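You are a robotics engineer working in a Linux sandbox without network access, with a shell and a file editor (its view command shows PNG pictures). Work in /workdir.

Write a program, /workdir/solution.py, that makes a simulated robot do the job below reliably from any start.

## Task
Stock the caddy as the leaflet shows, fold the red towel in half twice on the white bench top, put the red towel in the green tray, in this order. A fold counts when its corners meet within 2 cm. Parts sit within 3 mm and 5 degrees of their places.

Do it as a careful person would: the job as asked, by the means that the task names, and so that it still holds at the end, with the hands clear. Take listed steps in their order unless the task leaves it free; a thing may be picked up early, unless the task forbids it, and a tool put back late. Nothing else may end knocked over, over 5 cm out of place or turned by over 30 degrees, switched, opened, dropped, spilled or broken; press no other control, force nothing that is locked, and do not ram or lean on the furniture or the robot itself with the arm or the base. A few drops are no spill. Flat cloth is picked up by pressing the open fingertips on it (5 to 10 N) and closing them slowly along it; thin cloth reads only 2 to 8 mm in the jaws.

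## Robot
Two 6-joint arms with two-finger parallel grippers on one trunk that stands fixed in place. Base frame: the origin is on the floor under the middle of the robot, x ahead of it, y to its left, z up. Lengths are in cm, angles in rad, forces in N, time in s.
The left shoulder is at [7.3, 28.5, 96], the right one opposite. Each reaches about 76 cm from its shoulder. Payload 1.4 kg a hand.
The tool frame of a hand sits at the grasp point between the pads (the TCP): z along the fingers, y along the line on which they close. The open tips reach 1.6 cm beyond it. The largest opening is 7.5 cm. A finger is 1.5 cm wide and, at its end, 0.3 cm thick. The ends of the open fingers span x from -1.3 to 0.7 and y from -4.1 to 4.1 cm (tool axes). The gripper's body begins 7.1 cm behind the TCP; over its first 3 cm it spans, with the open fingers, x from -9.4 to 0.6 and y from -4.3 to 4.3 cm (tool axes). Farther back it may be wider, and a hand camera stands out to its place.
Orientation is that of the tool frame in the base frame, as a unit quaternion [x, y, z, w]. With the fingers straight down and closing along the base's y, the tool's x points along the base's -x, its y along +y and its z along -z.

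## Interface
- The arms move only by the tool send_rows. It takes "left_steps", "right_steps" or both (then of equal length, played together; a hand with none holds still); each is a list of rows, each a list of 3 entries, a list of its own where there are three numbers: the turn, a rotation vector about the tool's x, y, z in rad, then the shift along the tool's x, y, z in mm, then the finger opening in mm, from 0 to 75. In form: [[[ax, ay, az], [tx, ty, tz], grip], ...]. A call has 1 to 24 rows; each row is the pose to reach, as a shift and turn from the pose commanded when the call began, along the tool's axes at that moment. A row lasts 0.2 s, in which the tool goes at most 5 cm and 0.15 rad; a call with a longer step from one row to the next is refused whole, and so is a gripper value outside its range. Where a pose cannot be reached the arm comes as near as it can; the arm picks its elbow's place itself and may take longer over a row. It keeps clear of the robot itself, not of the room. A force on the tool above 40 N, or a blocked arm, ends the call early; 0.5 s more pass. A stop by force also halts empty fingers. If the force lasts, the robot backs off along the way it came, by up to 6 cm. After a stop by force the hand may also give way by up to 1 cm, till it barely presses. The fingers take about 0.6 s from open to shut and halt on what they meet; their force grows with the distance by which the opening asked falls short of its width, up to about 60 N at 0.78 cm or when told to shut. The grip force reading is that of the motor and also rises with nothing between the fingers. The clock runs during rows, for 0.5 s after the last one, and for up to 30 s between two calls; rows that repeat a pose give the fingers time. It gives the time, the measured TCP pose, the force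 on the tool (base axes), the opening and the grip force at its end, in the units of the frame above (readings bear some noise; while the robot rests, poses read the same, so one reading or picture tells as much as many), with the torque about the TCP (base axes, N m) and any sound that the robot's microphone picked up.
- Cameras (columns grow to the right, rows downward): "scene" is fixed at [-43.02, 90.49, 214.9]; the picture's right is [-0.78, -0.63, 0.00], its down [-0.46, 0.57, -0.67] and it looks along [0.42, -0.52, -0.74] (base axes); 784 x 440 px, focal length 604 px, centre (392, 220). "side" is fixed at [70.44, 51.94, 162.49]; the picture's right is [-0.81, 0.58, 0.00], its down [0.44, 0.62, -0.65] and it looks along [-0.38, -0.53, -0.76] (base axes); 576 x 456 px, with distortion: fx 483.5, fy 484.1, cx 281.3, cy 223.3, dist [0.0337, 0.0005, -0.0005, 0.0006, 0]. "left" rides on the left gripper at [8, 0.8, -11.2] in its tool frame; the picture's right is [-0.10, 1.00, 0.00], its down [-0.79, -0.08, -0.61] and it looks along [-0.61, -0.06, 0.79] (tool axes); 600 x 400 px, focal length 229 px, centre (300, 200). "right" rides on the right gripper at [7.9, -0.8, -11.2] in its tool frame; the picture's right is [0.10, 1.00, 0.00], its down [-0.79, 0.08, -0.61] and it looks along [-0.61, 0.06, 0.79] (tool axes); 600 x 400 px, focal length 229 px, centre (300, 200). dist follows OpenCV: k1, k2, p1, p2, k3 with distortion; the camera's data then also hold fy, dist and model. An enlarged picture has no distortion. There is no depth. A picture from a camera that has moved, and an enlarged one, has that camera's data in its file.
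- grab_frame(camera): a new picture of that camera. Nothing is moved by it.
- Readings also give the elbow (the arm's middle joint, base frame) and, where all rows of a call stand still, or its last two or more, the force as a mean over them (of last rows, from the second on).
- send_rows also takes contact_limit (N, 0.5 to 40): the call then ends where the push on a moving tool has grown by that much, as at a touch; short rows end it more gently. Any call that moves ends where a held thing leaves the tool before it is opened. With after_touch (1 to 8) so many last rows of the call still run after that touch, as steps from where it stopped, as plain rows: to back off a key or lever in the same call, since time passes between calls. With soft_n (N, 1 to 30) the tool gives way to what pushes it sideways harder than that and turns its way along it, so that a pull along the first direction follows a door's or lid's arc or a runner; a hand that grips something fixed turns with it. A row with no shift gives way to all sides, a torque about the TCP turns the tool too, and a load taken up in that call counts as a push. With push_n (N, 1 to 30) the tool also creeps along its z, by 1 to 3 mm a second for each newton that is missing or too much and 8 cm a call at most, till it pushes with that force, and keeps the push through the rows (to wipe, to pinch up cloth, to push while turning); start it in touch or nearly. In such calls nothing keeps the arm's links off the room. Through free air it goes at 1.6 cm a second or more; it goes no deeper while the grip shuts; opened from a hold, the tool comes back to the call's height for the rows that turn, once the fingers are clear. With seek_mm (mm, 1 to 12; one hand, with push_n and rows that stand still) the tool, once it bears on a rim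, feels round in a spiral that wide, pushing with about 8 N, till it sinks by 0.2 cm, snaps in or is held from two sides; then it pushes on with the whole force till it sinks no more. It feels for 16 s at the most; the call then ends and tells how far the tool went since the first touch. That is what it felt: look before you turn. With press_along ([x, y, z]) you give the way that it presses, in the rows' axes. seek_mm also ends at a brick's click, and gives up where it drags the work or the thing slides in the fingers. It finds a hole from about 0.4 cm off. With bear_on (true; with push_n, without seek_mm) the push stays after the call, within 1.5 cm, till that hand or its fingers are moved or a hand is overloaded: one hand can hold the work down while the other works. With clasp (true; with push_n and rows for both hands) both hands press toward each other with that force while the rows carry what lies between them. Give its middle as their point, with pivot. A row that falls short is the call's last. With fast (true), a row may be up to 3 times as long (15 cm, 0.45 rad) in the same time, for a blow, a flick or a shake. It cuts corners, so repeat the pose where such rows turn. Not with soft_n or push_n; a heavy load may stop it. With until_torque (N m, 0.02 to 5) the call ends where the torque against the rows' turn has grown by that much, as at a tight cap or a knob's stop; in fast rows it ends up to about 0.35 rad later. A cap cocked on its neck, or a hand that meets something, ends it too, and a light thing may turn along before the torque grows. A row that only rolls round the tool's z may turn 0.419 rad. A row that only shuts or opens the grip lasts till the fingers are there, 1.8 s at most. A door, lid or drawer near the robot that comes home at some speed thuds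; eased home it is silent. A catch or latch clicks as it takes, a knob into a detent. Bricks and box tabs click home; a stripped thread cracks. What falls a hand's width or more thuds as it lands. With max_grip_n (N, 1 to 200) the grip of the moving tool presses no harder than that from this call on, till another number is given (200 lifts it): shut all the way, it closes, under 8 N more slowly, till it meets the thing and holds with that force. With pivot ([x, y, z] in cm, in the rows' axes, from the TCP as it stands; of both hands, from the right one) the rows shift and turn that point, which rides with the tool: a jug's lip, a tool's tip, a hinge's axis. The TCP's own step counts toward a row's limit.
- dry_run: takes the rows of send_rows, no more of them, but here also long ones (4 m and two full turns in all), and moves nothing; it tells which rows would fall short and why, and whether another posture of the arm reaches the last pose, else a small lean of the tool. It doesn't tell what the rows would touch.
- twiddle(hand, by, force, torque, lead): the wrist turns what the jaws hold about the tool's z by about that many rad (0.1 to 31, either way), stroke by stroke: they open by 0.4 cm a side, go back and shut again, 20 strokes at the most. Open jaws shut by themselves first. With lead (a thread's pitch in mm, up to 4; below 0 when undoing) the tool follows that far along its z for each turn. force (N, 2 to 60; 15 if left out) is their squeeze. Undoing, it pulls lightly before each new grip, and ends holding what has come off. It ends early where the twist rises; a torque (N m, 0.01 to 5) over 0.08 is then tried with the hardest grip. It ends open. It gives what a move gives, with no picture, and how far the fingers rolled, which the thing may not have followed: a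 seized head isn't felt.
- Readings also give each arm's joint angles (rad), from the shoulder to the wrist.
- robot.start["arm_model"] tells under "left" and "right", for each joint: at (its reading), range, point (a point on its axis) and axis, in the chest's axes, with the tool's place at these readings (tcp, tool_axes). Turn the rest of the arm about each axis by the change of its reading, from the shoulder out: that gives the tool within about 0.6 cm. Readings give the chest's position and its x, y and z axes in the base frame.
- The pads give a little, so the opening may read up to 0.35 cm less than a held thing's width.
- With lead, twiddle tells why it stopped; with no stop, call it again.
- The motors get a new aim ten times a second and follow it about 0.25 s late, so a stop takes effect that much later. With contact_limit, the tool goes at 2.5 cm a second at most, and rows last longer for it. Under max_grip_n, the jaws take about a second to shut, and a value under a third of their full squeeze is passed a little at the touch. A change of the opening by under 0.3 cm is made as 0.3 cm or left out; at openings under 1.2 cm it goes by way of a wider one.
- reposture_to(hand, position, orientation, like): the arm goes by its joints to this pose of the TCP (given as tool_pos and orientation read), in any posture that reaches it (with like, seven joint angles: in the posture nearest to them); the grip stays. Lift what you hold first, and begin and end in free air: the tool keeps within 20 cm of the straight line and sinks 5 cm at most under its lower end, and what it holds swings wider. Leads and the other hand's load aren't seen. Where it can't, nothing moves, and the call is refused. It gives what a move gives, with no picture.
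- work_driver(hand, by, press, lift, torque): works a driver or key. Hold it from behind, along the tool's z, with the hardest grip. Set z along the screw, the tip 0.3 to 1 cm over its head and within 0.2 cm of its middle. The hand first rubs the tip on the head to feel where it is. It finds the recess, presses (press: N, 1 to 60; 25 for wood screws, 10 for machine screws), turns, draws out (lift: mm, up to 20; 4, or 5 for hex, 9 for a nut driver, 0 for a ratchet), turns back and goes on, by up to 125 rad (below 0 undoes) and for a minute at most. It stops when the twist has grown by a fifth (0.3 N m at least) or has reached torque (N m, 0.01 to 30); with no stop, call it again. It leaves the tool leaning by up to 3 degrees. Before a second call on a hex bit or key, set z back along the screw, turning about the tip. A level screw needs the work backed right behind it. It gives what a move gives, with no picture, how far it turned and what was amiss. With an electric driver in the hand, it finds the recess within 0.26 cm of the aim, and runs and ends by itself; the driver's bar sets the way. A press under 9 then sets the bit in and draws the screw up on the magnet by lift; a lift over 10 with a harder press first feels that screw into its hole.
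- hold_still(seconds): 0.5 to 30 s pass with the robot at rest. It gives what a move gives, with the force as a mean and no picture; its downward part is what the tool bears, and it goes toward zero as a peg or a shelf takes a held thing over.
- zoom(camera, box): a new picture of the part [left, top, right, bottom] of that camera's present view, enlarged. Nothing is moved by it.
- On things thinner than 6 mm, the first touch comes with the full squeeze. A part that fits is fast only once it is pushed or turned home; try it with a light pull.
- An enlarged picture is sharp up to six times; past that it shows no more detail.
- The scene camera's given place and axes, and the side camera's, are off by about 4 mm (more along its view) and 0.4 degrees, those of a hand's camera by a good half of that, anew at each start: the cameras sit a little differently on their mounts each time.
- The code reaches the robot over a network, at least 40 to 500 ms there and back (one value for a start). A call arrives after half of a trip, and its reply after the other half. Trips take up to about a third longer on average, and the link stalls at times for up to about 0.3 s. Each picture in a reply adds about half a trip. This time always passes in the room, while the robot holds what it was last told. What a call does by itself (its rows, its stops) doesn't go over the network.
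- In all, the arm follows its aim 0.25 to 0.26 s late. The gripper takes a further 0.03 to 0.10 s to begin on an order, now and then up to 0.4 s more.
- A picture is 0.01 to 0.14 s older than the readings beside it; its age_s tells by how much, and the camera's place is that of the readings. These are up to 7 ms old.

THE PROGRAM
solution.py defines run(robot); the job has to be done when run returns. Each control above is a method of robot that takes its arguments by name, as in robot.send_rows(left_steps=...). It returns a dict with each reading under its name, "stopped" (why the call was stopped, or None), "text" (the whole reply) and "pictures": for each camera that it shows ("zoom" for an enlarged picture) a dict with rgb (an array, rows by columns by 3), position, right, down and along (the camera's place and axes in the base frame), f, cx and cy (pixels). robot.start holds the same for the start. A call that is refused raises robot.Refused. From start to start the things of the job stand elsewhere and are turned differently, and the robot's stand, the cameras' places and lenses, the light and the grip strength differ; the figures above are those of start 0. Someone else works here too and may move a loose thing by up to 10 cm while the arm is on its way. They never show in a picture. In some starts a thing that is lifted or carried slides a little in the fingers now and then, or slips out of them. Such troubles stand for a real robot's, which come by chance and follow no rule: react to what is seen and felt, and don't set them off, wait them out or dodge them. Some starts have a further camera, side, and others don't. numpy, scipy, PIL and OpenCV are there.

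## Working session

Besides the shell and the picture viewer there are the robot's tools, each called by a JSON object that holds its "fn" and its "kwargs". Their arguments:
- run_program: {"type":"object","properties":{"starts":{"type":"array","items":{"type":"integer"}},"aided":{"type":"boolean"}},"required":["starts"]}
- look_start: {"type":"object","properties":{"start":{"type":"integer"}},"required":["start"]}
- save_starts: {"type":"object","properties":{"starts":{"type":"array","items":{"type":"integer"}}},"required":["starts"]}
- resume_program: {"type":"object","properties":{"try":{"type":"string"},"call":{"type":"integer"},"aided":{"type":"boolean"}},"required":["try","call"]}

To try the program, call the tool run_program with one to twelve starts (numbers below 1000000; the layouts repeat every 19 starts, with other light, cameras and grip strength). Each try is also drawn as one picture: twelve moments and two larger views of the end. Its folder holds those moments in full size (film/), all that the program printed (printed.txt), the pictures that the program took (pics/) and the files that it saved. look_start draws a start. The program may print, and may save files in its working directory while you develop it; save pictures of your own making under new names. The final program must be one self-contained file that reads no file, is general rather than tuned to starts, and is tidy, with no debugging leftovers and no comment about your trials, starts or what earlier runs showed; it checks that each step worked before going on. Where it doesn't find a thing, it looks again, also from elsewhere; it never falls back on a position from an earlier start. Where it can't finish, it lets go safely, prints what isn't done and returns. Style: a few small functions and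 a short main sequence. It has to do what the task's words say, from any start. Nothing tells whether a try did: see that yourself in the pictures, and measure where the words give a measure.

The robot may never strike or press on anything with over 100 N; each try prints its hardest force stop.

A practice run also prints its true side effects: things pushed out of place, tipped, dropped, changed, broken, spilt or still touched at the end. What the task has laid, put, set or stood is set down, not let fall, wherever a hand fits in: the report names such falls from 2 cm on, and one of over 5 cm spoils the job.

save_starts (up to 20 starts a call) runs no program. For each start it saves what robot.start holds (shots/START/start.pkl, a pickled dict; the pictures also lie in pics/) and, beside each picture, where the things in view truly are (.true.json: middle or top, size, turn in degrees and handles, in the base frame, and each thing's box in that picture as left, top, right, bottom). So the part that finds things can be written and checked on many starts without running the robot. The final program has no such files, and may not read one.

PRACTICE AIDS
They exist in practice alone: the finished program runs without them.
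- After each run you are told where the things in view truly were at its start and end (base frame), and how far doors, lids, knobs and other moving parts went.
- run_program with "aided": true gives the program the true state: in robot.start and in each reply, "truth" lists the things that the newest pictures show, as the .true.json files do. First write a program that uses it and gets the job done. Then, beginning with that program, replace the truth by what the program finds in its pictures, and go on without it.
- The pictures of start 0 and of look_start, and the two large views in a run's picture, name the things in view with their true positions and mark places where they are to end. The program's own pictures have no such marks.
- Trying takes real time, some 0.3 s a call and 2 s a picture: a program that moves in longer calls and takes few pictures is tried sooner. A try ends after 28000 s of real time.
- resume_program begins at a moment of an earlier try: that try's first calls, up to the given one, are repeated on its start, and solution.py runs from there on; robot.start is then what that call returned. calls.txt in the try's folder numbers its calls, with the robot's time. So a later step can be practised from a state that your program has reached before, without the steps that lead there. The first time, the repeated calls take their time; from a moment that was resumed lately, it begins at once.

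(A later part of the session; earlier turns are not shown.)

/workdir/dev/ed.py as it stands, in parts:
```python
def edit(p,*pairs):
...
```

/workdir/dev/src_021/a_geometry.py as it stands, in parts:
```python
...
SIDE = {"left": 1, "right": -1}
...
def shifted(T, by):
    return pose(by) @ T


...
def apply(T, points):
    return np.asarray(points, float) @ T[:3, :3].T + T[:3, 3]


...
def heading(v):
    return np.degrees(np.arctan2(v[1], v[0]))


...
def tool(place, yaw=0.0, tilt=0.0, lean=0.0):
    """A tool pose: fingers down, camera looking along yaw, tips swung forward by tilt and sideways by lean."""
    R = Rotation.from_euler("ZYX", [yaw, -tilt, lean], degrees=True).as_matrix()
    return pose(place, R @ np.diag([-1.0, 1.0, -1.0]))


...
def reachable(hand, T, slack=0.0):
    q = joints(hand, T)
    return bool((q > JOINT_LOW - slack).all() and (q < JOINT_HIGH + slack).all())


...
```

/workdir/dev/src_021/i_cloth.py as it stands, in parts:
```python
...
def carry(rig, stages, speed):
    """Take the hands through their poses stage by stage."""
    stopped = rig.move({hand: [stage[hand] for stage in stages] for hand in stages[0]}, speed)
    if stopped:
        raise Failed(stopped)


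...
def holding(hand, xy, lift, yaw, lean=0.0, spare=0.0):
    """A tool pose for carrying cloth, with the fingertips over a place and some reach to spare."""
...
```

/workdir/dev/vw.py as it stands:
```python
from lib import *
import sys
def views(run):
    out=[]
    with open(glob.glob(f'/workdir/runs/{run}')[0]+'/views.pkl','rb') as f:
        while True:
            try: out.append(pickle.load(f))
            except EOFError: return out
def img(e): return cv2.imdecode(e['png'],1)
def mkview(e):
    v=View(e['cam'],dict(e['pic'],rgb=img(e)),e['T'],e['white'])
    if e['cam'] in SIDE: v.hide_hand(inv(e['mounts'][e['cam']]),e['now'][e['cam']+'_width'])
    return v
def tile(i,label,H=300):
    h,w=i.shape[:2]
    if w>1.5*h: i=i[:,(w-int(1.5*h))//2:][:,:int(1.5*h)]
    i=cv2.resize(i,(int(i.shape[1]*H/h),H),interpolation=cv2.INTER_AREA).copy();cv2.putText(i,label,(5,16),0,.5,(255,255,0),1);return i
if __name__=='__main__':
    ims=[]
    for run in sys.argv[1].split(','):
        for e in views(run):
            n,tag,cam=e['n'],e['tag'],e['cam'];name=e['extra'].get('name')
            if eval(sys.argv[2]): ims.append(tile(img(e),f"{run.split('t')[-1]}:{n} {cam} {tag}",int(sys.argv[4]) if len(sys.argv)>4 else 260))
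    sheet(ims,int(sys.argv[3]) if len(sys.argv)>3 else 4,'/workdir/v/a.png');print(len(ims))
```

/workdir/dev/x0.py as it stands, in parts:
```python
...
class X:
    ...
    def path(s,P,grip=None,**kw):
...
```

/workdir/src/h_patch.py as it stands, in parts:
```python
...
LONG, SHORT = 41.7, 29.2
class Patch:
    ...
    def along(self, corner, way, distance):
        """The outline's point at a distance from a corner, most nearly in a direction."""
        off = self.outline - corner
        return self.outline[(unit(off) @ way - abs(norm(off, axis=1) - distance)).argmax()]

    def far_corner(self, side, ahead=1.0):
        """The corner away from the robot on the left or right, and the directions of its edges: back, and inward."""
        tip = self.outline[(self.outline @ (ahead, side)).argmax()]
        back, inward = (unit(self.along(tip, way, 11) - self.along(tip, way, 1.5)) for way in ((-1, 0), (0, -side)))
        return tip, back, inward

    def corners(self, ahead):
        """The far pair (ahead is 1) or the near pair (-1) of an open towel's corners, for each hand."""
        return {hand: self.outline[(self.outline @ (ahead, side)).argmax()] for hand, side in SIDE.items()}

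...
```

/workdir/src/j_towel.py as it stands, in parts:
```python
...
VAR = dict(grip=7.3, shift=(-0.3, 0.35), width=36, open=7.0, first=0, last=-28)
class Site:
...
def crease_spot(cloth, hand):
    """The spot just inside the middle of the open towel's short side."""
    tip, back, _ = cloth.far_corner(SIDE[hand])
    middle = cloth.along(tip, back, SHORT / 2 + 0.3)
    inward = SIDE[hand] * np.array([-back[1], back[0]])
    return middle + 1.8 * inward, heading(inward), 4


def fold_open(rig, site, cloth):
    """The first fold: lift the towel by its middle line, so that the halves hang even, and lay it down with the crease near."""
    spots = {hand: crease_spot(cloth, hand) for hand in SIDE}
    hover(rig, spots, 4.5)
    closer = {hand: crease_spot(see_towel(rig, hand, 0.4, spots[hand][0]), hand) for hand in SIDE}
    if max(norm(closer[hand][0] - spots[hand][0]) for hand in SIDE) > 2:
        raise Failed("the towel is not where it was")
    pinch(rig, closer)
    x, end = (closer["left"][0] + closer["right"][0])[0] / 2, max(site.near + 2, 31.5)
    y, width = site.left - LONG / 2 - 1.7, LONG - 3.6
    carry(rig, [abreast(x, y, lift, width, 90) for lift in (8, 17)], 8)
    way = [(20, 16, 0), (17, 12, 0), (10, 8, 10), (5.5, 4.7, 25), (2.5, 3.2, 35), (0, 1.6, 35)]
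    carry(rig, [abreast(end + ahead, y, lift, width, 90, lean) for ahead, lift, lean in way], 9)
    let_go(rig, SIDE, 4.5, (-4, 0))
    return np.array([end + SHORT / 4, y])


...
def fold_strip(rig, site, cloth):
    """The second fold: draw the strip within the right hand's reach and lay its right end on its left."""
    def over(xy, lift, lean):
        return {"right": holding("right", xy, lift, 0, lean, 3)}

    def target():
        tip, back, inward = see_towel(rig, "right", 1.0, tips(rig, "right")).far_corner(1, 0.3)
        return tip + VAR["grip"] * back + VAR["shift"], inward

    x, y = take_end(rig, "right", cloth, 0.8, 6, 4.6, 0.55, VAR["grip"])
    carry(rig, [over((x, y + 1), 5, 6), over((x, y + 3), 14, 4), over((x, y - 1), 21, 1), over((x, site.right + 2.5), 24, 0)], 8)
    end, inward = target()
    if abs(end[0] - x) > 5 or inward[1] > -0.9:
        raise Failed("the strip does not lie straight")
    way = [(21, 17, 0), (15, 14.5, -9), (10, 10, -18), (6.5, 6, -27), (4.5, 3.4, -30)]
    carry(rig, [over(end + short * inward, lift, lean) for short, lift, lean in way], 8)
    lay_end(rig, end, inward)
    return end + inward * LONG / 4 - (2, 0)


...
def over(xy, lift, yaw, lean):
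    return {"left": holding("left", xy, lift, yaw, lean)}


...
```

```bash
cd /workdir; cat src/a_geometry.py | sed -n 1,161p | grep -v '^$' | sed -n 18,140p; cat dev/res.py dev/qq.py
```

```text
    T = np.eye(4)
    T[:3, 3] = place
    T[:3, :3] = turn if np.ndim(turn) == 2 else cv2.Rodrigues(np.array(turn, float))[0]
    return T
def twist(T):
    """The rotation vector and the shift of a pose."""
    return np.r_[Rotation.from_matrix(T[:3, :3]).as_rotvec(), T[:3, 3]]
def nudged(T, step):
    return T @ pose(step[3:], step[:3])
def shifted(T, by):
    return pose(by) @ T
def turned(T, turn, pivot):
    """The pose turned about a point by a rotation vector in base axes."""
    return pose(pivot, turn) @ shifted(T, np.negative(pivot))
def raised(T, z):
    return shifted(T, UP * (z - T[2, 3]))
def angle_between(A, B):
    return np.degrees(norm(twist(inv(A) @ B)[:3]))
def apart(A, B, lever=12):
    """How far two poses are from each other, a turn counting as the way that the end of a lever goes."""
    return norm(twist(inv(A) @ B) * np.repeat([lever, 1], 3))
def apply(T, points):
    return np.asarray(points, float) @ T[:3, :3].T + T[:3, 3]
def unit(v):
    return v / (norm(v, axis=-1, keepdims=True) + 1e-9)
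def heading(v):
    return np.degrees(np.arctan2(v[1], v[0]))
def ray(angle):
    return np.stack([np.cos(np.radians(angle)), np.sin(np.radians(angle))], -1)
def standing(xy, yaw=0.0, z=BENCH):
    return pose([xy[0], xy[1], z], UP * np.radians(yaw))
def tool(place, yaw=0.0, tilt=0.0, lean=0.0):
    """A tool pose: fingers down, camera looking along yaw, tips swung forward by tilt and sideways by lean."""
    R = Rotation.from_euler("ZYX", [yaw, -tilt, lean], degrees=True).as_matrix()
    return pose(place, R @ np.diag([-1.0, 1.0, -1.0]))
def grid(*axes):
    return np.stack(np.meshgrid(*axes, indexing="ij"), -1)
# ---------------------------------------------------------------- arm model
SHOULDER, UPPER, FORE, WRIST, TCP = 2.0, 26.4, (24.5, 6.0), 7.4, (4.4, 0.0, 16.63)
JOINT_LOW = np.array([-2.5, -1.45, 0.6, -1.48, 0.15, -1.97])
JOINT_HIGH = np.array([2.5, 2.0, 2.8, 1.48, 3.0, 1.97])
FOOT = {hand: pose((6, 30 * side, 96)) for hand, side in SIDE.items()}
def forward(q):
    """The tool's pose from the arm's foot, for joints swing, shoulder, elbow, pitch, side and roll."""
    T = pose(turn=(0, 0, q[0])) @ pose((SHOULDER, 0, 0), (0, q[1], 0))
    T = T @ pose((0, 0, UPPER), (0, q[2] - np.pi / 2, 0)) @ pose((FORE[0], 0, FORE[1]), (0, q[3], 0))
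    T = T @ pose((WRIST, 0, 0), (0, 0, q[4] - np.pi / 2)) @ pose(turn=(0, np.pi / 2, 0))
    return T @ pose(turn=(0, 0, q[5])) @ pose(TCP)
def inverse(T):
    """The joints for a tool pose from the arm's foot; beyond its reach the elbow is straight."""
    x, z = T[:3, 0], T[:3, 2]
    wrist = apply(T, np.negative(TCP))
    swing = np.arctan2(wrist[1], wrist[0])
    out = np.array([np.cos(swing), np.sin(swing), 0])
    pitch = np.arctan2(-z[2], z @ out)
    side = np.arcsin(np.clip(z[1] * out[0] - z[0] * out[1], -1, 1))
    far = np.hypot(*wrist[:2]) - SHOULDER - WRIST * np.cos(pitch)
    high = wrist[2] + WRIST * np.sin(pitch)
    fore = np.hypot(*FORE)
    bend = np.arccos(np.clip((far ** 2 + high ** 2 - UPPER ** 2 - fore ** 2) / (2 * UPPER * fore), -1, 1))
    shoulder = np.arctan2(far, high) - np.arctan2(fore * np.sin(bend), UPPER + fore * np.cos(bend))
    elbow = bend + np.arctan2(FORE[1], FORE[0])
    under = -np.sin(pitch) * out - np.cos(pitch) * UP
    roll = np.arctan2(np.linalg.det([x, z, under]), x @ under)
    return np.array([swing, shoulder, elbow, pitch - shoulder - elbow + np.pi / 2, np.pi / 2 + side, roll])
def joints(hand, T):
    return inverse(inv(FOOT[hand]) @ T)
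def reachable(hand, T, slack=0.0):
    q = joints(hand, T)
    return bool((q > JOINT_LOW - slack).all() and (q < JOINT_HIGH + slack).all())
def within_reach(hand, T, most=70, pivot=None, slacks=(0.0, 0.08)):
    """The pose with the fingers swung away from the arm's foot, or toward it, just far enough to reach it."""
    axis = np.cross(unit((T[:3, 3] - FOOT[hand][:3, 3]) * [1, 1, 0]), UP)
    for slack in slacks:
        for angle in np.radians(sorted(np.arange(-(most // 3) * 1.5, most + 1, 1.5), key=abs)):
            swung = turned(T, angle * axis, T[:3, 3] if pivot is None else pivot)
            if reachable(hand, swung, slack):
                return swung
    raise Failed(f"{T[:3, 3].round()} is out of the {hand} hand's reach")
def finger_points(opening, side):
    z = np.arange(1.6, -6.3, -0.65)
    front = np.interp(-z, [-1.6, 3.1, 4.9], [-0.7, -4.6, -9.2])
    thick = np.interp(-z, [-1.6, 6.2], [0.35, 2.9])
    return np.array([(x, side * (opening / 2 + t), at) for at, f, full in zip(z, front, thick)
                     for x in np.linspace(f, 0.6, int(2.6 - f / 1.2)) for t in (0, full)])
def hand_points(hand, opening):
    """Points over the fingers, the palm and the camera, in the tool's frame."""
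    palm = grid(np.linspace(-9.4, 0.6, 9), np.linspace(-4.3, 4.3, 9), [-6.2, -9.5]).reshape(-1, 3)
    camera = grid([6.3, 8, 9.7], np.array([-1.4, 0, 1.4]) + 0.8 * SIDE[hand], [-9.5, -11.2, -12.9]).reshape(-1, 3)
    stalk = grid(np.arange(1, 7), [0], [-11.5]).reshape(-1, 3)
    return np.concatenate([finger_points(opening, -1), finger_points(opening, 1), palm, camera, stalk])
import json,fcntl,glob
def _views(run):
    out=[]
    with open(f'/workdir/runs/{run}/views.pkl','rb') as f:
        while True:
            try: out.append(pickle.load(f))
            except EOFError: return out
def pop(t):
    with open('/workdir/dev/queue.json','r+') as f:
        fcntl.flock(f,fcntl.LOCK_EX);Q=json.load(f);k=[i for i,q in enumerate(Q) if abs(q['t']-t)<1.5][0];q=Q.pop(k);f.seek(0);f.truncate();json.dump(Q,f)
    return q
def resume(robot):
    q=pop(robot.start['t']);e=min(_views(q['src']),key=lambda e:abs(e['now']['t']-q['t']))
    robot.start['pictures']={c:robot.grab_frame(camera=c)['pictures'][c] for c in ('scene','left','right')}
    rig=Rig(robot);rig.errors,rig.doubt,rig.mounts=e['errors'],e['doubt'],e['mounts']
    rig.whites={v['cam']:v['white'] for v in _views(q['src'])};s=q['start']%19
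    rig.off=e['extra']['off'];rig.extra=dict(off=rig.off);rig.B=apply(rig.off,[*TAB[s]['B'],74])[:2];rig.trayc=rig.B+[-17,36]
    rig.var=q['var'];VAR.update(rig.var);rig.say('RESUME',q)
    site=Site.__new__(Site);site.right=caddy_bounds(rig)[:,1].max();site.left=min(rig.trayc[1]-11.2,site.right+52);site.y=(site.left+site.right)/2;site.near=max(rig.B[0]-34.5,24.5);site.spreads=1
    return rig,site,tcorn(rig)[:,:2].mean(0) if 'truth' in rig.now else np.array([site.near+14,site.y])
def run(robot):
    rig,site,m=resume(robot)
    try:
        for step in rig.var['steps']:
            cloth=find_towel(rig,m);m=globals()[step](rig,site,cloth)
    except Exception: rig.say(traceback.format_exc())
import json,sys
json.dump([dict(src=s,start=int(s.split('start')[1]),t=t,var=v) for s,t,v in eval(sys.argv[1])],open('/workdir/dev/queue.json','w'))
```

```bash
cd /workdir/dev; cat > /tmp/r1.py <<'E'
import sys;sys.path.insert(0,'/workdir/dev')
from lib import *
for x in (38,42,47):
  for y in (-8,-2,4,10):
    s='x%d y%d: '%(x,y)
    for lift in (36,40,43):
        out=[]
        for tilt,lean in ((0,0),(0,20),(0,35),(0,50),(15,20),(15,35)):
            T=tool((0,0,0),0,tilt,lean);T=shifted(T,np.array([x,y,74+lift])-apply(T,(0,0,1.6)))
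            out.append('Y' if reachable('right',T) else '.')
        T=holding('right',(x,y),lift,0,0);z=T[:3,2]
        s+=' %d:%s t%.0f l%.0f |'%(lift,''.join(out),np.degrees(np.arcsin(z[0])),np.degrees(np.arcsin(z[1])))
    print(s)
E
python3 /tmp/r1.py; grep -E "fold_open|F1|nip|carried|target" ../runs/018_start114/log.txt | cut -c1-60 | head; grep -n "^31[0-9]\|^32[0-9]\|^33[0-9]" ../runs/018_start114/calls.txt | cut -c1-80; ls ../runs | tail -30 | tr '\n' ' '
```

```text
x38 y-8:  36:...Y.Y t22 l12 | 40:...... t28 l16 | 43:...... t32 l18 |
x38 y-2:  36:...Y.Y t22 l15 | 40:...... t27 l20 | 43:...... t31 l23 |
x38 y4:  36:...Y.Y t23 l20 | 40:...... t28 l25 | 43:...... t31 l29 |
x38 y10:  36:...Y.. t25 l27 | 40:...... t29 l31 | 43:...... t32 l35 |
x42 y-8:  36:.....Y t24 l12 | 40:...... t30 l16 | 43:...... t35 l18 |
x42 y-2:  36:...Y.Y t26 l17 | 40:...... t32 l21 | 43:...... t35 l23 |
x42 y4:  36:...... t27 l22 | 40:...... t32 l26 | 43:...... t36 l29 |
x42 y10:  36:...... t30 l28 | 40:...... t33 l32 | 43:...... t35 l34 |
x47 y-8:  36:...... t30 l13 | 40:...... t36 l16 | 43:...... t41 l19 |
x47 y-2:  36:...... t32 l18 | 40:...... t37 l22 | 43:...... t41 l23 |
x47 y4:  36:...... t34 l24 | 40:...... t38 l27 | 43:...... t41 l29 |
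x47 y10:  36:...... t35 l30 | 40:...... t38 l33 | 43:...... t41 l35 |
[349 566 p66]   carried w 7.49 0.39 35.3 2.8 74.3 | 50.1 1.7
[369 646 p67]   carried w 0.42 0.39 34.4 13.5 106.3 | 34.5 1
[381 692 p67]   carried w 0.42 0.31 24.5 15.7 77.0 | 52.6 17
[394 718 p71] > fold_open
[413 787 p73]   carried w 0.36 0.26 36.8 20.2 77.6 | 38.6 19
[420 825 p73]   carried w 0.36 0.23 44.3 20.5 74.3 | 45.4 20
[425 841 p73] <fold_open w 4.47 4.55 44.2 20.2 74.3 | 45.2 1
[425 841 p73] F1 {'early': 55} [ 1.  -0.3  1.1] [ 0.8 -0.3  
[431 851 p76]   nip [ 40.   -21.32] [0.02 1.  ] rel [-4.85  
[442 891 p76]   nipped w 7.46 0.75 44.2 20.2 74.3 | 45.2 19.
310:310 390.8 s send_rows
311:311 392.2 s send_rows
312:312 392.3 s grab_frame
313:313 392.5 s grab_frame
314:314 393.7 s send_rows
315:315 393.8 s grab_frame
316:316 394.0 s grab_frame
317:317 397.1 s send_rows
318:318 398.7 s send_rows
319:319 398.8 s grab_frame
320:320 399.0 s grab_frame
321:321 400.4 s send_rows
322:322 401.6 s send_rows
323:323 402.6 s send_rows
324:324 403.4 s send_rows
325:325 404.3 s send_rows
326:326 405.1 s send_rows
327:327 408.4 s send_rows
328:328 409.2 s send_rows
329:329 410.6 s send_rows
330:330 413.4 s send_rows
331:331 419.1 s send_rows
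332:332 420.1 s send_rows
333:333 421.5 s send_rows
334:334 423.1 s send_rows
335:335 425.3 s send_rows
336:336 428.1 s send_rows
337:337 428.2 s grab_frame
338:338 428.4 s grab_frame
339:339 430.9 s send_rows
018_start131 018_start132 019_start114 020_start127 021_start114 022_start133 022_start134 022_start135 022_start138 022_start140 022_start142 022_start143 022_start146 022_start148 022_start149 022_start150 022_start151 023_start114 024_start152 024_start153 024_start154 024_start157 024_start159 024_start161 024_start162 024_start165 024_start167 024_start168 024_start169 024_start170 
```

```bash
cd /workdir; cp -r src dev/src_024; cd dev; cat > p42.py <<'E'
from ed import edit
edit('/workdir/src/j_towel.py',
('''    tip, back, _ = cloth.far_corner(SIDE[hand])
    middle = cloth.along(tip, back, SHORT / 2 + 0.3)
''','''    tip, back, _ = cloth.far_corner(SIDE[hand])
    length = np.clip(norm(cloth.corners(-1)[hand] - tip), SHORT - 1, SHORT + 1)
    middle = cloth.along(tip, back, length / 2 - 0.35)
'''),
('''    carry(rig, [over((x, y + 1), 5, 6), over((x, y + 3), 14, 4), over((x, y - 1), 21, 1), over((x, site.right + 2.5), 24, 0)], 8)
''','''    if VAR.get("hang"):
        down = site.right + 25
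        carry(rig, [over((x, y + 1), 5, 6), over((x, y + 3), 14, 4), over((x, y + 9), 30, 0), over((x, down), VAR["hang"], 0)], 10)
        carry(rig, [over((x, down - back), lift, 0) for back, lift in ((0, VAR["hang"]), (0.8, 41), (3, 38.5), (13, 30), (22.5, 22))], 8)
    else:
        carry(rig, [over((x, y + 1), 5, 6), over((x, y + 3), 14, 4), over((x, y - 1), 21, 1), over((x, site.right + 2.5), 24, 0)], 8)
'''),
('LONG / 2 - 1.7, LONG - 3.6','LONG / 2 - 2.5, LONG - 3.6'))
E
PYTHONPATH=. python3 p42.py; python3 qq.py "[('018_start114',392.2,dict(steps=['fold_open','fold_strip'],hang=43,grip=8))]"; cd ..; dev/build.sh dev/xlog.py dev/tab.py dev/wr.py dev/e12.py dev/res.py
```

```text
1892 solution.py
```

{"fn": "resume_program", "kwargs": {"try": "018_start114", "call": 311, "aided": true}}

```text
start 114: the program ran to its end; ended at 453 s after 44 calls; force stops 0; side effects: sand towel is still touched; picture: runs/025_start114/film.png
truly, at the start (base frame, cm): signal horn middle [30.0, -32.8, 80.2], turned 179.0 degrees; sun lotion bottle middle [25.6, -50.3, 80.0], turned -160.0 degrees; sting spray can middle [26.9, -41.4, 79.4], turned -7.0 degrees; lesson wax block middle [27.7, -61.5, 76.7], turned -65.0 degrees; lesson wax block middle [34.0, -41.8, 76.7], turned 98.0 degrees; face zinc stick middle [46.4, -61.5, 77.5], turned 45.0 degrees; face zinc stick middle [42.3, -55.6, 77.5], turned -101.0 degrees; face zinc stick middle [32.7, -23.3, 77.5], turned 30.0 degrees; face zinc stick middle [28.1, -11.9, 77.5], turned -30.0 degrees; red towel middle [45.8, -2.7, 75.9], its own corners [[34.5, 2.8, 74.3], [49.3, 1.8, 74.3], [60.0, -5.6, 77.5], [35.0, -15.9, 74.3]], 35% lying open; white bench top top [56.6, -3.0, 74.0], turned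 -90.0 degrees; green tray top [39.6, 33.0, 74.4], turned -90.0 degrees; lesson caddy middle [48.1, -40.5, 75.5], turned -90.0 degrees; green tray middle [39.6, 33.0, 76.0], turned -90.0 degrees
truly, at the end (base frame, cm): signal horn middle [54.2, -33.4, 81.0], turned -111.0 degrees; sun lotion bottle middle [54.1, -40.4, 80.8], turned -130.0 degrees; sting spray can middle [54.2, -47.5, 80.2], turned 43.0 degrees; lesson wax block middle [47.9, -35.6, 77.5], turned -90.0 degrees; lesson wax block middle [48.0, -45.4, 77.5], turned 90.0 degrees; face zinc stick middle [42.2, -32.3, 78.3], turned 134.0 degrees; face zinc stick middle [42.1, -37.8, 78.3], turned -140.0 degrees; face zinc stick middle [42.2, -43.3, 78.3], turned -50.0 degrees; face zinc stick middle [42.2, -48.5, 78.3], turned -99.0 degrees; red towel middle [35.1, -17.9, 82.3], its own corners [[43.8, -9.4, 74.3], [43.9, -9.9, 75.3], [42.3, -29.7, 97.0], [39.3, -29.3, 95.0]], 26% lying open; white bench top top [56.6, -3.0, 74.0], turned -90.0 degrees; green tray top [39.6, 33.0, 74.4], turned -90.0 degrees; lesson caddy middle [48.1, -40.5, 75.5], turned -90.0 degrees; green tray middle [39.6, 33.0, 76.0], turned -90.0 degrees; leaflet middle [72.3, -30.8, 87.3], turned -93.0 degrees
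```

```bash
cd /workdir; d=$(ls -d runs/0* | tail -1); echo $d; cut -c1-210 $d/log.txt | tail -22
```

```text
runs/025_start114
[421 111 p6]   carried w 0.36 0.36 44.4 19.1 74.3 | 45.1 18.7 75.3 | 44.7 -22.9 74.6 | 43.9 -22.7 74.3 0.5 77.0 tips [31.5 17.5 75.7] [ 31.5 -20.6  75.6]
[426 122 p6] <fold_open w 4.47 4.47 44.3 19.1 74.3 | 45.0 18.7 75.3 | 44.7 -22.9 74.6 | 43.9 -22.7 74.3 0.51 76.5 tips [27.6 17.3 96.3] [ 27.5 -20.7  96.4]
[426 122 p6] F1 {'steps': ['fold_open', 'fold_strip'], 'hang': 43, 'grip': 8} [ 0.7 -0.4  1. ] [ 0.8 -0.2  0.3]
[429 127 p8] SEE area 613 [15.9  42.12] yaw -89.8 [38.29 -1.7 ] True flat False [14.3, 14.5] far [0.08 0.25] [0.18 0.33]
[429 127 p8] > fold_strip
[432 132 p9]   nip [ 36.88 -22.62] [0.08 1.  ] rel [-7.86  0.33]
[439 155 p9]   press right 1.2/1 | 0.5/1 | 0.3/4 | 0.2/8 | 0.2/12
[442 181 p9]   nipped w 7.46 0.7 44.4 19.0 74.3 | 45.1 18.5 75.3 | 43.6 -22.9 74.3 | 42.3 -22.6 74.5 0.49 76.5 tips [ 37.2 -19.1  74.3]
[448 219 p9]   carried w 7.46 0.44 46.4 -7.5 75.2 | 47.2 -6.3 76.9 | 41.6 -8.5 115.6 | 39.3 -8.0 112.9 0.08 116.2 tips [ 36.8  -4.  114. ]
[453 247 p9]   carried w 7.46 0.44 44.5 -9.3 74.3 | 44.6 -9.8 75.3 | 42.8 -29.7 97.0 | 40.0 -29.2 95.1 0.26 98.2 tips [ 38.  -25.5  96.5]
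[453 249 p10] FAIL fold_strip the strip does not lie straight w 7.46 0.44 44.5 -9.3 74.3 | 44.6 -9.8 75.3 | 42.8 -29.7 97.0 | 40.0 -29.2 95.1 0.26 98.2 tips [ 38.  -25.5  96.5]
[453 249 p10] Traceback (most recent call last):
  File "solution.py", line 1891, in run
    cloth=find_towel(rig,m);m=globals()[step](rig,site,cloth)
                              ~~~~~~~~~~~~~~~^^^^^^^^^^^^^^^^
  File "solution.py", line 1828, in g
    try: r=f(rig,*a,**k)
           ~^^^^^^^^^^^^
  File "solution.py", line 1613, in fold_strip
    raise Failed("the strip does not lie straight")
<run_path>.Failed: the strip does not lie straight
```

```bash
cd /workdir/dev; grep -A14 "> fold_strip" ../runs/024_start168/log.txt | head -14 | cut -c1-190; python3 vw.py 024_start168,024_start169,024_start161 "tag in ('fold_strip','after fold_strip') and n<90 and (cam=='right' or tag!='fold_strip')" 4 250
```

```text
[534 1355 p84] > fold_strip
[537 1358 p85]   nip [ 35.32 -11.31] [0.1  0.99] rel [-9.35  0.44]
[545 1372 p85]   press right 1.2/1 | 0.4/2 | 0.2/6 | 0.2/7 | 0.1/11
[548 1385 p85]   nipped w 7.47 0.62 43.4 30.2 74.4 | 44.3 29.8 75.3 | 44.4 -11.3 76.3 | 43.0 -11.3 74.8 0.49 77.4 tips [36.1 -7.4 74.3]
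[554 1402 p85]   carried w 7.47 0.59 41.3 8.5 74.4 | 42.1 8.0 75.3 | 42.3 -20.5 96.5 | 38.3 -22.6 93.1 0.32 98.6 tips [ 36.  -16.2  96.1]
[559 1425 p86]   carried w 7.47 0.59 41.5 8.4 74.4 | 42.4 7.9 75.3 | 40.8 3.7 80.2 | 36.1 -1.9 79.5 0.26 80.2 tips [32.2  4.3 77.7]
[559 1425 p86]   target [-9.81  1.6 ] [-0.04 -1.  ]
[561 1432 p86]   carried w 7.47 0.59 42.2 8.5 74.4 | 43.0 7.9 75.3 | 41.1 4.9 80.1 | 36.1 0.8 80.5 0.25 80.5 tips [32.6  6.5 76.8]
[566 1446 p86] <fold_strip w 7.47 3.22 42.2 8.5 74.4 | 43.0 7.9 75.3 | 42.2 7.2 76.2 | 38.1 2.6 80.1 0.26 80.1 tips [33.3 13.2 96.7]
[566 1446 p86] F2 7.2 (0.8 1.9 0.4) (1.6 1.3 1.3) (0.8 0.6 2.2) (-3.2 -3.9 6.1) dT [-2.42 -3.29]
[569 1451 p88] SEE area 293 [15.78 20.49] yaw 76.2 [34.46  0.05] True flat False [13.1, 15.0] far [0.04 0.19] [ -2.15 -17.35]
[569 1451 p88] > relay {'grip': 9.3, 'shift': (-0.3, 0.35), 'width': 36.3, 'open': 7.0, 'first': 0, 'last': -12, 'second': {'grip': 11.0, 'open': 5.8, 'last': -12, 'width': 36.3}}
[572 1455 p89]   nip [35.45  9.97] [-0.16 -0.99] rel [-6.71  2.81]
[579 1475 p89]   press left 1.7/1 | 0.9/1 | 0.8/5 | 0.8/6 | 0.7/10
12
```

View /workdir/v/a.png

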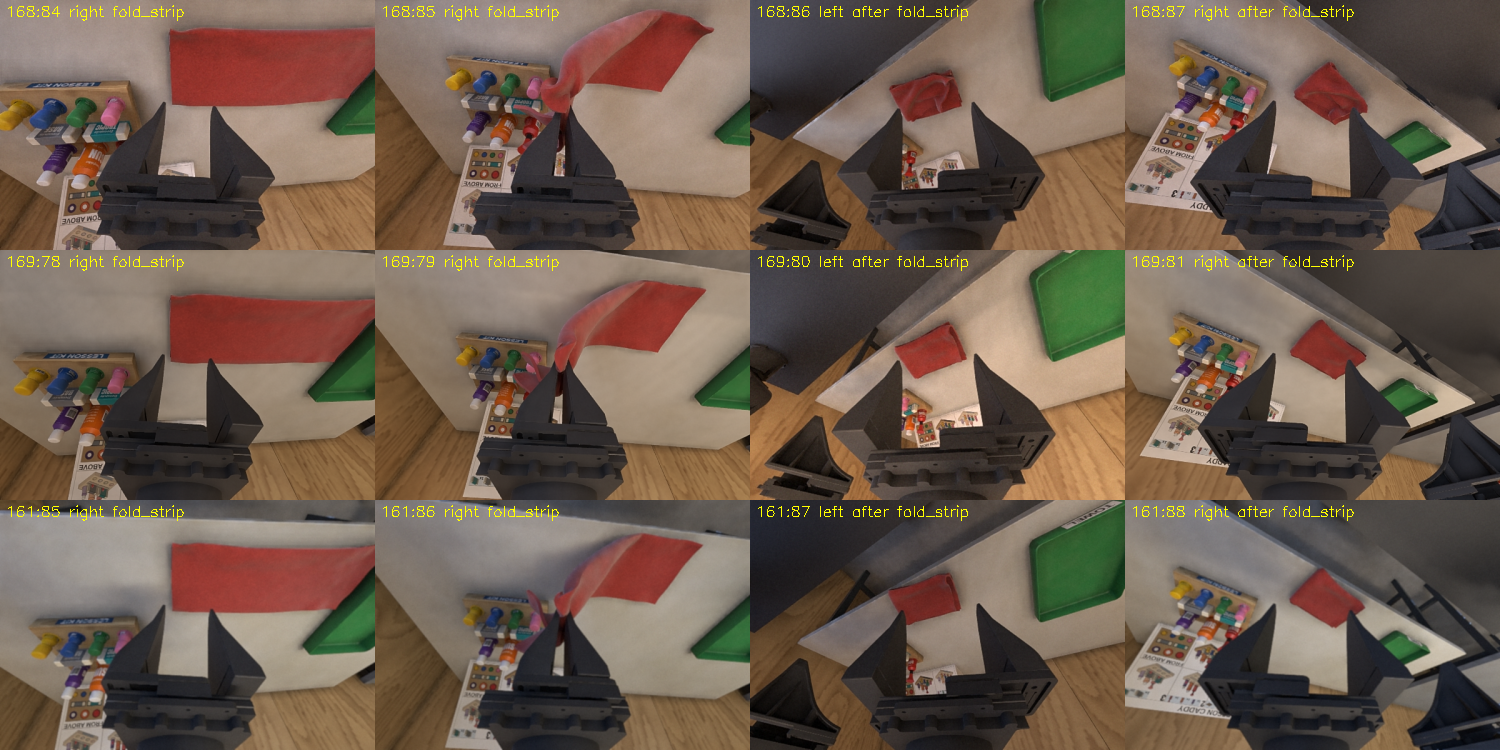

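```bash
cd /workdir/dev; cat > q42.py <<'E'
import glob,re,sys,numpy as np
np.set_printoptions(precision=1,suppress=True,linewidth=200)
def nums(s): return [float(x) for x in re.findall(r'-?\d+\.?\d*',s)]
for d in sorted(sum([glob.glob(f'/workdir/runs/{r}*') for r in sys.argv[1:]],[])):
    try: L=[re.sub(r'^\[[^]]*\] ','',l.rstrip()) for l in open(d+'/log.txt')]
    except: continue
    I=[i for i,l in enumerate(L) if l.startswith('> fold_strip')]
    if not I: continue
    S=L[I[0]:];j=next((k for k,l in enumerate(S) if l.startswith('F2')),None)
    if j is None: continue
    S=S[:j+1];g=-nums(next(l for l in S if l.startswith('  nip ')).split('rel')[1])[0]
    out=[]
    for l in S:
        if l.startswith('  carried'):
            C=np.array(nums(l.split(' w ')[1])[2:14]).reshape(4,3);t=np.array(nums(l.split('tips')[1])[-3:]);out.append(f'{C[2]-t}{C[3]-t}')
    C=np.array(nums(S[-2].split(' w ')[1])[2:14]).reshape(4,3)
    print(d[14:17],d[-3:],'g%.1f'%g,out[0],out[-1],'c2-c3',C[2]-C[3],'c2-c1',(C[2]-C[1])[:2])
E
python3 q42.py 022 024 | sed 's/  */ /g; s/\[ /[/g'
```

```text
022 133 g5.0 [5.2 -1.1 1.1][2.9 -2.2 0.2] [5.2 -0.8 2. ][3.3 -2.1 1.2] c2-c3 [0.9 1.6 -0.2] c2-c1 [0.2 0.4]
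022 134 g5.0 [4.7 -1.3 1.2][3. -1.2 -0.1] [3.9 -2.5 2.6][2.9 -2.1 0.9] c2-c3 [1.3 1.8 -0.2] c2-c1 [0. 0.5]
022 135 g7.7 [6.5 -3. 0.4][3.4 -4. 0.1] [6. -3.8 3.2][1.2 -5. 1.7] c2-c3 [1.6 1.3 0.2] c2-c1 [0.4 0.4]
022 138 g7.7 [6.3 -2.7 0.2][4.6 -3.6 -0.4] [6.1 -3.5 2.3][4.8 -4. 1.4] c2-c3 [1.2 1.4 -0.2] c2-c1 [0. 1.3]
022 140 g6.4 [5.7 -2. 0.6][6. -2.3 1.2] [5.1 -2.9 2.4][5.5 -2.8 3.3] c2-c3 [-0.5 -1.8 0.2] c2-c1 [-0.2 -1.1]
022 143 g4.9 [4.5 -1.4 1.6][3.3 -2. 0.6] [4.1 -1.7 2.7][3.1 -2.5 1.6] c2-c3 [0.6 1.6 -0.3] c2-c1 [-0.3 1. ]
022 146 g5.3 [5.4 -0.4 1.4][3. -1.5 0.1] [4.6 -1.4 2.9][2.8 -2.1 1.3] c2-c3 [1.1 2.1 -1.1] c2-c1 [0.5 0.3]
022 148 g7.5 [6.7 -2.6 0.2][5.7 -2.8 -0.1] [7.4 -1.5 2.2][5.8 -2.6 2.1] c2-c3 [0.7 1.3 -0.1] c2-c1 [0.1 0.7]
022 149 g7.1 [6.6 -1.6 1.6][5.6 -2.2 0.5] [6.3 -1.8 3. ][5.2 -2.8 2.4] c2-c3 [0.4 1.8 -0.7] c2-c1 [-0.6 1.1]
022 150 g5.2 [4.6 -1.6 1.7][3.3 -1.8 0.1] [4.3 -1.8 2.7][3.4 -2.2 1. ] c2-c3 [0.9 1.8 -0.5] c2-c1 [-0.1 1.2]
022 151 g4.0 [3.3 -0.6 -0.1][3.9 -1.2 1.5] [3.2 -1.5 1. ][3.1 -2. 2.7] c2-c3 [-0.6 -1.9 1.2] c2-c1 [0.4 -0.1]
024 152 g7.8 [6.2 -2.9 -1.3][7.3 -3.2 0.2] [7.2 -2.7 0.6][7.9 -2. 2.4] c2-c3 [-0.9 -1.8 1.4] c2-c1 [-1.5 -0.6]
024 154 g15.1 [11.6 24.3 -21.6][2.8 24.1 -21.3] [10.7 2.5 -1.8][1.9 2.6 -1.5] c2-c3 [8.8 -0.1 -0.3] c2-c1 [0.9 1. ]
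024 157 g7.4 [6.4 -2.8 0. ][1.5 -5.1 -1.4] [6.4 -3.2 2. ][2.2 -5.4 1. ] c2-c3 [1.3 1.7 -0.3] c2-c1 [-0.6 0.3]
024 159 g7.3 [6.5 -2.6 0.4][4.4 -4.5 -1.1] [6.1 -3.3 2.6][4.2 -3.6 2.9] c2-c3 [0.6 2.4 -0.6] c2-c1 [-2.4 2.2]
024 161 g11.3 [7.2 -6.2 -0.6][0.8 -5. -5.2] [10.3 -3.5 2.1][7.8 -6.2 0.9] c2-c3 [0.3 1.7 -0.3] c2-c1 [-1.1 0.8]
024 162 g9.4 [5.6 -5.2 -0.3][0. -5.3 -4.1] [8.4 -3.6 2.3][3.2 -6.4 2.4] c2-c3 [1.4 1.9 -0.4] c2-c1 [-0.4 0.1]
024 165 g7.6 [6.1 -3. -0.2][1.9 -4.3 -2. ] [5.9 -3.7 1.7][2.5 -5. 0.6] c2-c3 [0.8 1.9 -0.2] c2-c1 [-0.3 0.4]
024 167 g11.3 [3.7 -6.5 -2.3][0.5 -3.6 -6. ] [10.4 1.7 0.4][7.2 -6.1 2. ] c2-c3 [0.2 1.9 -0.2] c2-c1 [-1.8 0.7]
024 168 g9.3 [6.3 -4.3 0.4][2.3 -6.4 -3. ] [8.5 -1.6 3.3][3.5 -5.7 3.7] c2-c3 [4.1 4.6 -3.9] c2-c1 [-0.8 -0.7]
024 169 g11.3 [4.9 -6.4 -2.6][2.7 -5.6 -4.5] [9.1 -5.2 1.6][7. -6.8 1.5] c2-c3 [0.5 1.4 -0.5] c2-c1 [-0.5 -0.1]
024 170 g7.3 [5.7 -3.1 -0.4][2.1 -5. -0.9] [5.4 -3.6 1.8][2.3 -4.8 1.7] c2-c3 [1.1 1.9 -0.1] c2-c1 [-1.1 0.5]
```

```bash
cd /workdir/dev; cat > p43.py <<'E'
from ed import edit
edit('/workdir/src/j_towel.py',
('''    length = np.clip(norm(cloth.corners(-1)[hand] - tip), SHORT - 1, SHORT + 1)
    middle = cloth.along(tip, back, length / 2 - 0.35)
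''','''    middle = cloth.along(tip, back, SHORT / 2 - 0.15)
'''),
('return middle + 1.8 * inward, heading(inward), 4','return middle + 1.8 * inward, heading(inward) - VAR.get("skew", 0), 4'),
(('''    if VAR.get("hang"):''','''    end, inward = target()'''),'''    carry(rig, [over((x, y + 1), 5, 6), over((x, y + 3), 14, 4), over((x, y - 1), 21, 1), over((x, site.right + 2.5), 24, 0)], 8)
'''))
E
cat ed.py; PYTHONPATH=. python3 p43.py; grep -n -A8 "x, y = take_end(rig, \"right\"" ../src/j_towel.py; python3 qq.py "[('018_start114',392.2,dict(steps=['fold_open','fold_strip'],skew=20,grip=11))]"; cd ..; dev/build.sh dev/xlog.py dev/tab.py dev/wr.py dev/e12.py dev/res.py
```

```text
def edit(p,*pairs):
    s=open(p).read()
    for a,b in pairs:
        if isinstance(a,tuple):
            i=s.index(a[0]);j=s.index(a[1],i) if a[1] else len(s);s=s[:i]+b+s[j:]
        else:
            assert s.count(a)==1,(p,a,s.count(a));s=s.replace(a,b)
    open(p,'w').write(s)
165:    x, y = take_end(rig, "right", cloth, 0.8, 6, 4.6, 0.55, VAR["grip"])
166-    carry(rig, [over((x, y + 1), 5, 6), over((x, y + 3), 14, 4), over((x, y - 1), 21, 1), over((x, site.right + 2.5), 24, 0)], 8)
167-    end, inward = target()
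168-    if abs(end[0] - x) > 5 or inward[1] > -0.9:
169-        raise Failed("the strip does not lie straight")
170-    way = [(21, 17, 0), (15, 14.5, -9), (10, 10, -18), (6.5, 6, -27), (4.5, 3.4, -30)]
171-    carry(rig, [over(end + short * inward, lift, lean) for short, lift, lean in way], 8)
172-    lay_end(rig, end, inward)
173-    return end + inward * LONG / 4 - (2, 0)
1886 solution.py
```

{"fn": "resume_program", "kwargs": {"try": "018_start114", "call": 311, "aided": true}}

```text
start 114: the program ran to its end; ended at 463 s after 50 calls; force stops 0; side effects: none; picture: runs/026_start114/film.png
truly, at the start (base frame, cm): signal horn middle [30.0, -32.8, 80.2], turned 179.0 degrees; sun lotion bottle middle [25.6, -50.3, 80.0], turned -160.0 degrees; sting spray can middle [26.9, -41.4, 79.4], turned -7.0 degrees; lesson wax block middle [27.7, -61.5, 76.7], turned -65.0 degrees; lesson wax block middle [34.0, -41.8, 76.7], turned 98.0 degrees; face zinc stick middle [46.4, -61.5, 77.5], turned 45.0 degrees; face zinc stick middle [42.3, -55.6, 77.5], turned -101.0 degrees; face zinc stick middle [32.7, -23.3, 77.5], turned 30.0 degrees; face zinc stick middle [28.1, -11.9, 77.5], turned -30.0 degrees; red towel middle [45.8, -2.7, 75.9], its own corners [[34.5, 2.8, 74.3], [49.3, 1.8, 74.3], [60.0, -5.6, 77.5], [35.0, -15.9, 74.3]], 35% lying open; white bench top top [56.6, -3.0, 74.0], turned -90.0 degrees; green tray top [39.6, 33.0, 74.4], turned -90.0 degrees; lesson caddy middle [48.1, -40.5, 75.5], turned -90.0 degrees; green tray middle [39.6, 33.0, 76.0], turned -90.0 degrees
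truly, at the end (base frame, cm): signal horn middle [54.2, -33.4, 81.0], turned -111.0 degrees; sun lotion bottle middle [54.1, -40.4, 80.8], turned -130.0 degrees; sting spray can middle [54.2, -47.5, 80.2], turned 43.0 degrees; lesson wax block middle [47.9, -35.6, 77.5], turned -90.0 degrees; lesson wax block middle [48.0, -45.4, 77.5], turned 90.0 degrees; face zinc stick middle [42.2, -32.3, 78.3], turned 134.0 degrees; face zinc stick middle [42.1, -37.8, 78.3], turned -140.0 degrees; face zinc stick middle [42.2, -43.3, 78.3], turned -50.0 degrees; face zinc stick middle [42.2, -48.5, 78.3], turned -99.0 degrees; red towel middle [34.4, -9.3, 75.3], its own corners [[42.7, -0.7, 74.3], [43.6, -0.2, 75.2], [38.6, 0.4, 76.0], [40.4, -4.6, 79.9]], 27% lying open; white bench top top [56.6, -3.0, 74.0], turned -90.0 degrees; green tray top [39.6, 33.0, 74.4], turned -90.0 degrees; green tray middle [39.6, 33.0, 76.0], turned -90.0 degrees
```

```bash
cd /workdir; d=$(ls -d runs/0* | tail -1); echo $d; grep -E "F1|F2|FAIL|aim|pinched" $d/log.txt | cut -c1-210
```

```text
runs/026_start114
[400 17 p6]   aim -14.52 -14.21
[413 70 p6]   pinched w 0.36 0.39 25.6 16.9 75.0 | 51.0 17.3 74.6 | 50.7 -24.2 74.3 | 25.7 -24.5 74.3 0.89 77.6 tips [38.3 15.3 76.2] [ 38.4 -21.9  76.2]
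[428 139 p6] F1 {'steps': ['fold_open', 'fold_strip'], 'skew': 20, 'grip': 11} [0.8 0.5 1. ] [ 0.8  0.7 -0.1]
[463 256 p10] F2 5.4 (1.4 0.6 0.3) (2.3 1.1 1.2) (-2.7 1.7 2.0) (-0.9 -3.3 5.9) dT [-3.65 -1.65]
```

```bash
cd /workdir/dev; python3 q42.py 026 | sed 's/  */ /g; s/\[ /[/g'; python3 qq.py "[('018_start127',395.1,dict(steps=['fold_open','fold_strip','lay_in_tray'],skew=20,grip=6))]"; cd ..; grep -n "site.tray\|site.middle\|site.tried" src/j_towel.py | wc -l; sed -i 's/site.spreads=1$/site.spreads=1;site.middle=np.array([site.near+14.6,site.y]);site.tried=None/' dev/res.py; dev/build.sh dev/xlog.py dev/tab.py dev/wr.py dev/e12.py dev/res.py
```

```text
026 114 g11.0 [6.9 -5.7 -0.9][2.7 -5.9 -3.5] [7.1 2.4 -0.6][7.7 -3.6 3.6] c2-c3 [-1.8 5. -3.9] c2-c1 [-5. 0.6]
9
1886 solution.py
```

{"fn": "resume_program", "kwargs": {"try": "018_start127", "call": 313, "aided": true}}

```text
start 127: the program ran to its end; ended at 512 s after 75 calls; force stops 0; side effects: none; picture: runs/027_start127/film.png
truly, at the start (base frame, cm): signal horn middle [28.4, -21.9, 80.2], turned 80.0 degrees; sun lotion bottle middle [40.6, -50.0, 80.0], turned 112.0 degrees; sting spray can middle [23.3, -49.1, 79.4], turned 105.0 degrees; lesson wax block middle [32.1, -54.2, 76.7], turned -138.0 degrees; lesson wax block middle [33.5, -30.5, 76.7], turned -112.0 degrees; face zinc stick middle [34.5, -19.9, 77.5], turned -171.0 degrees; face zinc stick middle [34.4, -43.9, 77.5], turned -170.0 degrees; face zinc stick middle [49.9, -11.2, 77.5], turned 149.0 degrees; face zinc stick middle [33.0, -13.4, 77.5], turned -106.0 degrees; red towel middle [43.4, 8.2, 75.9], its own corners [[35.5, 17.6, 74.3], [48.5, 12.0, 74.4], [56.2, 0.2, 77.5], [28.7, -2.1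, 74.3]], 37% lying open; white bench top top [56.6, 7.0, 74.0], turned -90.0 degrees; green tray top [39.6, 43.0, 74.4], turned -90.0 degrees; lesson caddy middle [48.1, -30.5, 75.5], turned -90.0 degrees
truly, at the end (base frame, cm): signal horn middle [54.1, -23.4, 81.0], turned 100.0 degrees; sun lotion bottle middle [54.2, -30.4, 80.8], turned 131.0 degrees; sting spray can middle [54.2, -37.5, 80.2], turned 175.0 degrees; lesson wax block middle [47.9, -25.6, 77.5], turned 90.0 degrees; lesson wax block middle [48.0, -35.4, 77.5], turned 90.0 degrees; face zinc stick middle [42.1, -22.5, 78.3], turned -141.0 degrees; face zinc stick middle [42.2, -27.7, 78.3], turned -90.0 degrees; face zinc stick middle [42.2, -33.1, 78.3], turned 179.0 degrees; face zinc stick middle [42.2, -38.6, 78.3], turned -166.0 degrees; red towel middle [39.3, 42.9, 75.6], its own corners [[30.5, 50.8, 74.7], [28.7, 50.7, 75.6], [30.7, 51.4, 76.3], [31.2, 50.7, 76.8]], 27% lying open; white bench top top [56.6, 7.0, 74.0], turned -90.0 degrees; green tray top [39.6, 43.0, 74.4], turned -90.0 degrees; green tray middle [39.6, 43.0, 76.0], turned -90.0 degrees; lesson caddy middle [48.1, -30.5, 75.5], turned -90.0 degrees
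```

```bash
cd /workdir; d=$(ls -d runs/0* | tail -1); echo $d; grep -E "F1|F2|FAIL|aim|END" $d/log.txt | cut -c1-210; python3 dev/q42.py 027 | sed 's/  */ /g; s/\[ /[/g'
```

```text
runs/027_start127
[403 14 p6]   aim -14.37 -14.3
[434 101 p6] F1 {'steps': ['fold_open', 'fold_strip', 'lay_in_tray'], 'skew': 20, 'grip': 6} [-0.5  1.3  1. ] [0.7 1.5 0.3]
[467 190 p10] F2 2.5 (0.6 -0.1 0.3) (0.0 1.3 1.3) (0.5 -0.4 2.1) (-1.0 -0.9 2.5) dT [-0.6  -1.25]
[512 342 p17] END 2.5 (0.2 -0.1 0.7) (-1.6 -0.2 1.6) (0.4 0.5 2.3) (0.9 -0.2 2.8) K [-9.38  7.87]
027 127 g7.0 [6. -1.6 1.1][4. -2.8 0. ] [5.9 -1.1 2.8][3.7 -1.9 2.7] c2-c3 [1.5 0.5 -0.4] c2-c1 [0.4 -1.7]
```

```bash
cd /workdir; for s in 161 162 168 159; do echo == $s; awk '/> fetch/{f=1} f' runs/024_start$s/log.txt | grep -E "> |FAIL|BLOCKED|  aim|carried|NOTE" | head -14 | sed -E 's/\[([0-9]+) [0-9]+ (p[0-9]+)\]/\1 \2/; s/ w [0-9.]+ [0-9.]+ .*tips/ tips/; s/array//; s/  +/ /g' | cut -c1-130; done
```

```text
== 161
569 p92 > fetch
588 p92 carried tips [ 34.6 7.2 106.1]
608 p96 > spread
614 p97 aim [30] (3, ([-3.36, -6.1 ]))
627 p97 carried tips [35.8 18.4 80.9]
631 p97 NOTE left pproached as far as the arm can: row 4 (row 4: the arm would meet the other arm; short by 2.4 cm and 0.07 rad) s
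632 p97 NOTE left proached as far as the arm can: row 1 (row 1: the arm would meet the other arm; short by 2.6 cm and 0.087 rad) s
632 p97 BLOCKED spread carry g
632 p97 FAIL spread the way is blocked tips [61.9 19.3 85.6] [35.8 18.4 80.9]
636 p97 NOTE right approached as far as the arm can: row 2 (row 2: the arm would meet the other arm; short by 0.8 cm and 0.0 rad) 
636 p97 NOTE right approached as far as the arm can: row 1 (row 1: the arm would meet the other arm; short by 1.5 cm and 0.0 rad) 
637 p97 NOTE right approached as far as the arm can: row 1 (row 1: the arm would meet the other arm; short by 1.5 cm and 0.0 rad) 
637 p97 BLOCKED spread rise let_go
638 p97 NOTE left approached as far as the arm can: row 1 (row 1: the arm would meet the other arm; short by 0.9 cm and 0.0 rad) s
== 162
636 p86 > fetch
664 p86 carried tips [ 34.8 -16.3 106. ]
678 p88 > spread
684 p89 aim [4] (0, ([0.29, 0.63]))
700 p89 carried tips [ 56.4 -18.2 81.8]
704 p89 NOTE left oached as far as the arm can: row 17 (row 17: the arm would meet the other arm; short by 1.3 cm and 0.017 rad) s
705 p89 NOTE left proached as far as the arm can: row 1 (row 1: the arm would meet the other arm; short by 2.8 cm and 0.017 rad) s
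705 p89 BLOCKED spread travel hover
706 p89 NOTE left approached as far as the arm can: row 1 (row 1: the arm would meet the other arm; short by 2.6 cm and 0.0 rad) s
707 p89 NOTE left approached as far as the arm can: row 1 (row 1: the arm would meet the other arm; short by 2.7 cm and 0.0 rad) s
707 p89 BLOCKED spread carry g
707 p89 FAIL spread the way is blocked tips [34.8 -6.4 94.8] [ 56.4 -18.2 81.8]
712 p89 NOTE right proached as far as the arm can: row 1 (row 1: the arm would meet the other arm; short by 0.7 cm and 0.017 rad) 
713 p89 NOTE right proached as far as the arm can: row 1 (row 1: the arm would meet the other arm; short by 2.5 cm and 0.052 rad) 
== 168
607 p91 > fetch
628 p91 carried tips [ 28.8 -10.3 105.8]
642 p93 > spread
650 p94 aim [11] (1, ([-1.17, 0.28]))
671 p94 carried tips [56.3 -8.2 81.7]
675 p94 NOTE left oached as far as the arm can: row 16 (row 16: the arm would meet the other arm; short by 3.3 cm and 0.035 rad) s
676 p94 NOTE left proached as far as the arm can: row 1 (row 1: the arm would meet the other arm; short by 2.7 cm and 0.017 rad) s
677 p94 NOTE left proached as far as the arm can: row 1 (row 1: the arm would meet the other arm; short by 2.9 cm and 0.017 rad) s
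677 p94 BLOCKED spread carry g
677 p94 FAIL spread the way is blocked tips [32.3 -4. 94.3] [56.3 -8.3 81.6]
680 p94 NOTE right approached as far as the arm can: row 1 (row 1: the arm would meet the other arm; short by 0.9 cm and 0.0 rad) 
681 p94 NOTE right approached as far as the arm can: row 1 (row 1: the arm would meet the other arm; short by 3.0 cm and 0.0 rad) 
687 p96 > spread
695 p97 aim [22] (1, ([-0.57, 0.78]))
== 159
472 p85 > fetch
495 p85 carried tips [ 31.8 -9.3 105.9]
510 p89 > spread
518 p90 aim [3] (0, ([0.29, 0.53]))
537 p90 carried tips [56.7 -7.8 80.7]
540 p90 NOTE left oached as far as the arm can: row 14 (row 14: the arm would meet the other arm; short by 1.9 cm and 0.017 rad) s
541 p90 NOTE left proached as far as the arm can: row 2 (row 2: the arm would meet the other arm; short by 3.5 cm and 0.035 rad) s
542 p90 NOTE left proached as far as the arm can: row 1 (row 1: the arm would meet the other arm; short by 3.4 cm and 0.035 rad) s
542 p90 BLOCKED spread travel hover
543 p90 NOTE left proached as far as the arm can: row 1 (row 1: the arm would meet the other arm; short by 2.3 cm and 0.017 rad) s
544 p90 NOTE left proached as far as the arm can: row 1 (row 1: the arm would meet the other arm; short by 2.7 cm and 0.017 rad) s
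544 p90 BLOCKED spread carry g
544 p90 FAIL spread the way is blocked tips [34.6 -0.7 94.7] [56.7 -7.7 80.9]
544 p90 NOTE right approached as far as the arm can: row 1 (row 1: the arm would meet the other arm; short by 0.7 cm and 0.0 rad) 
```

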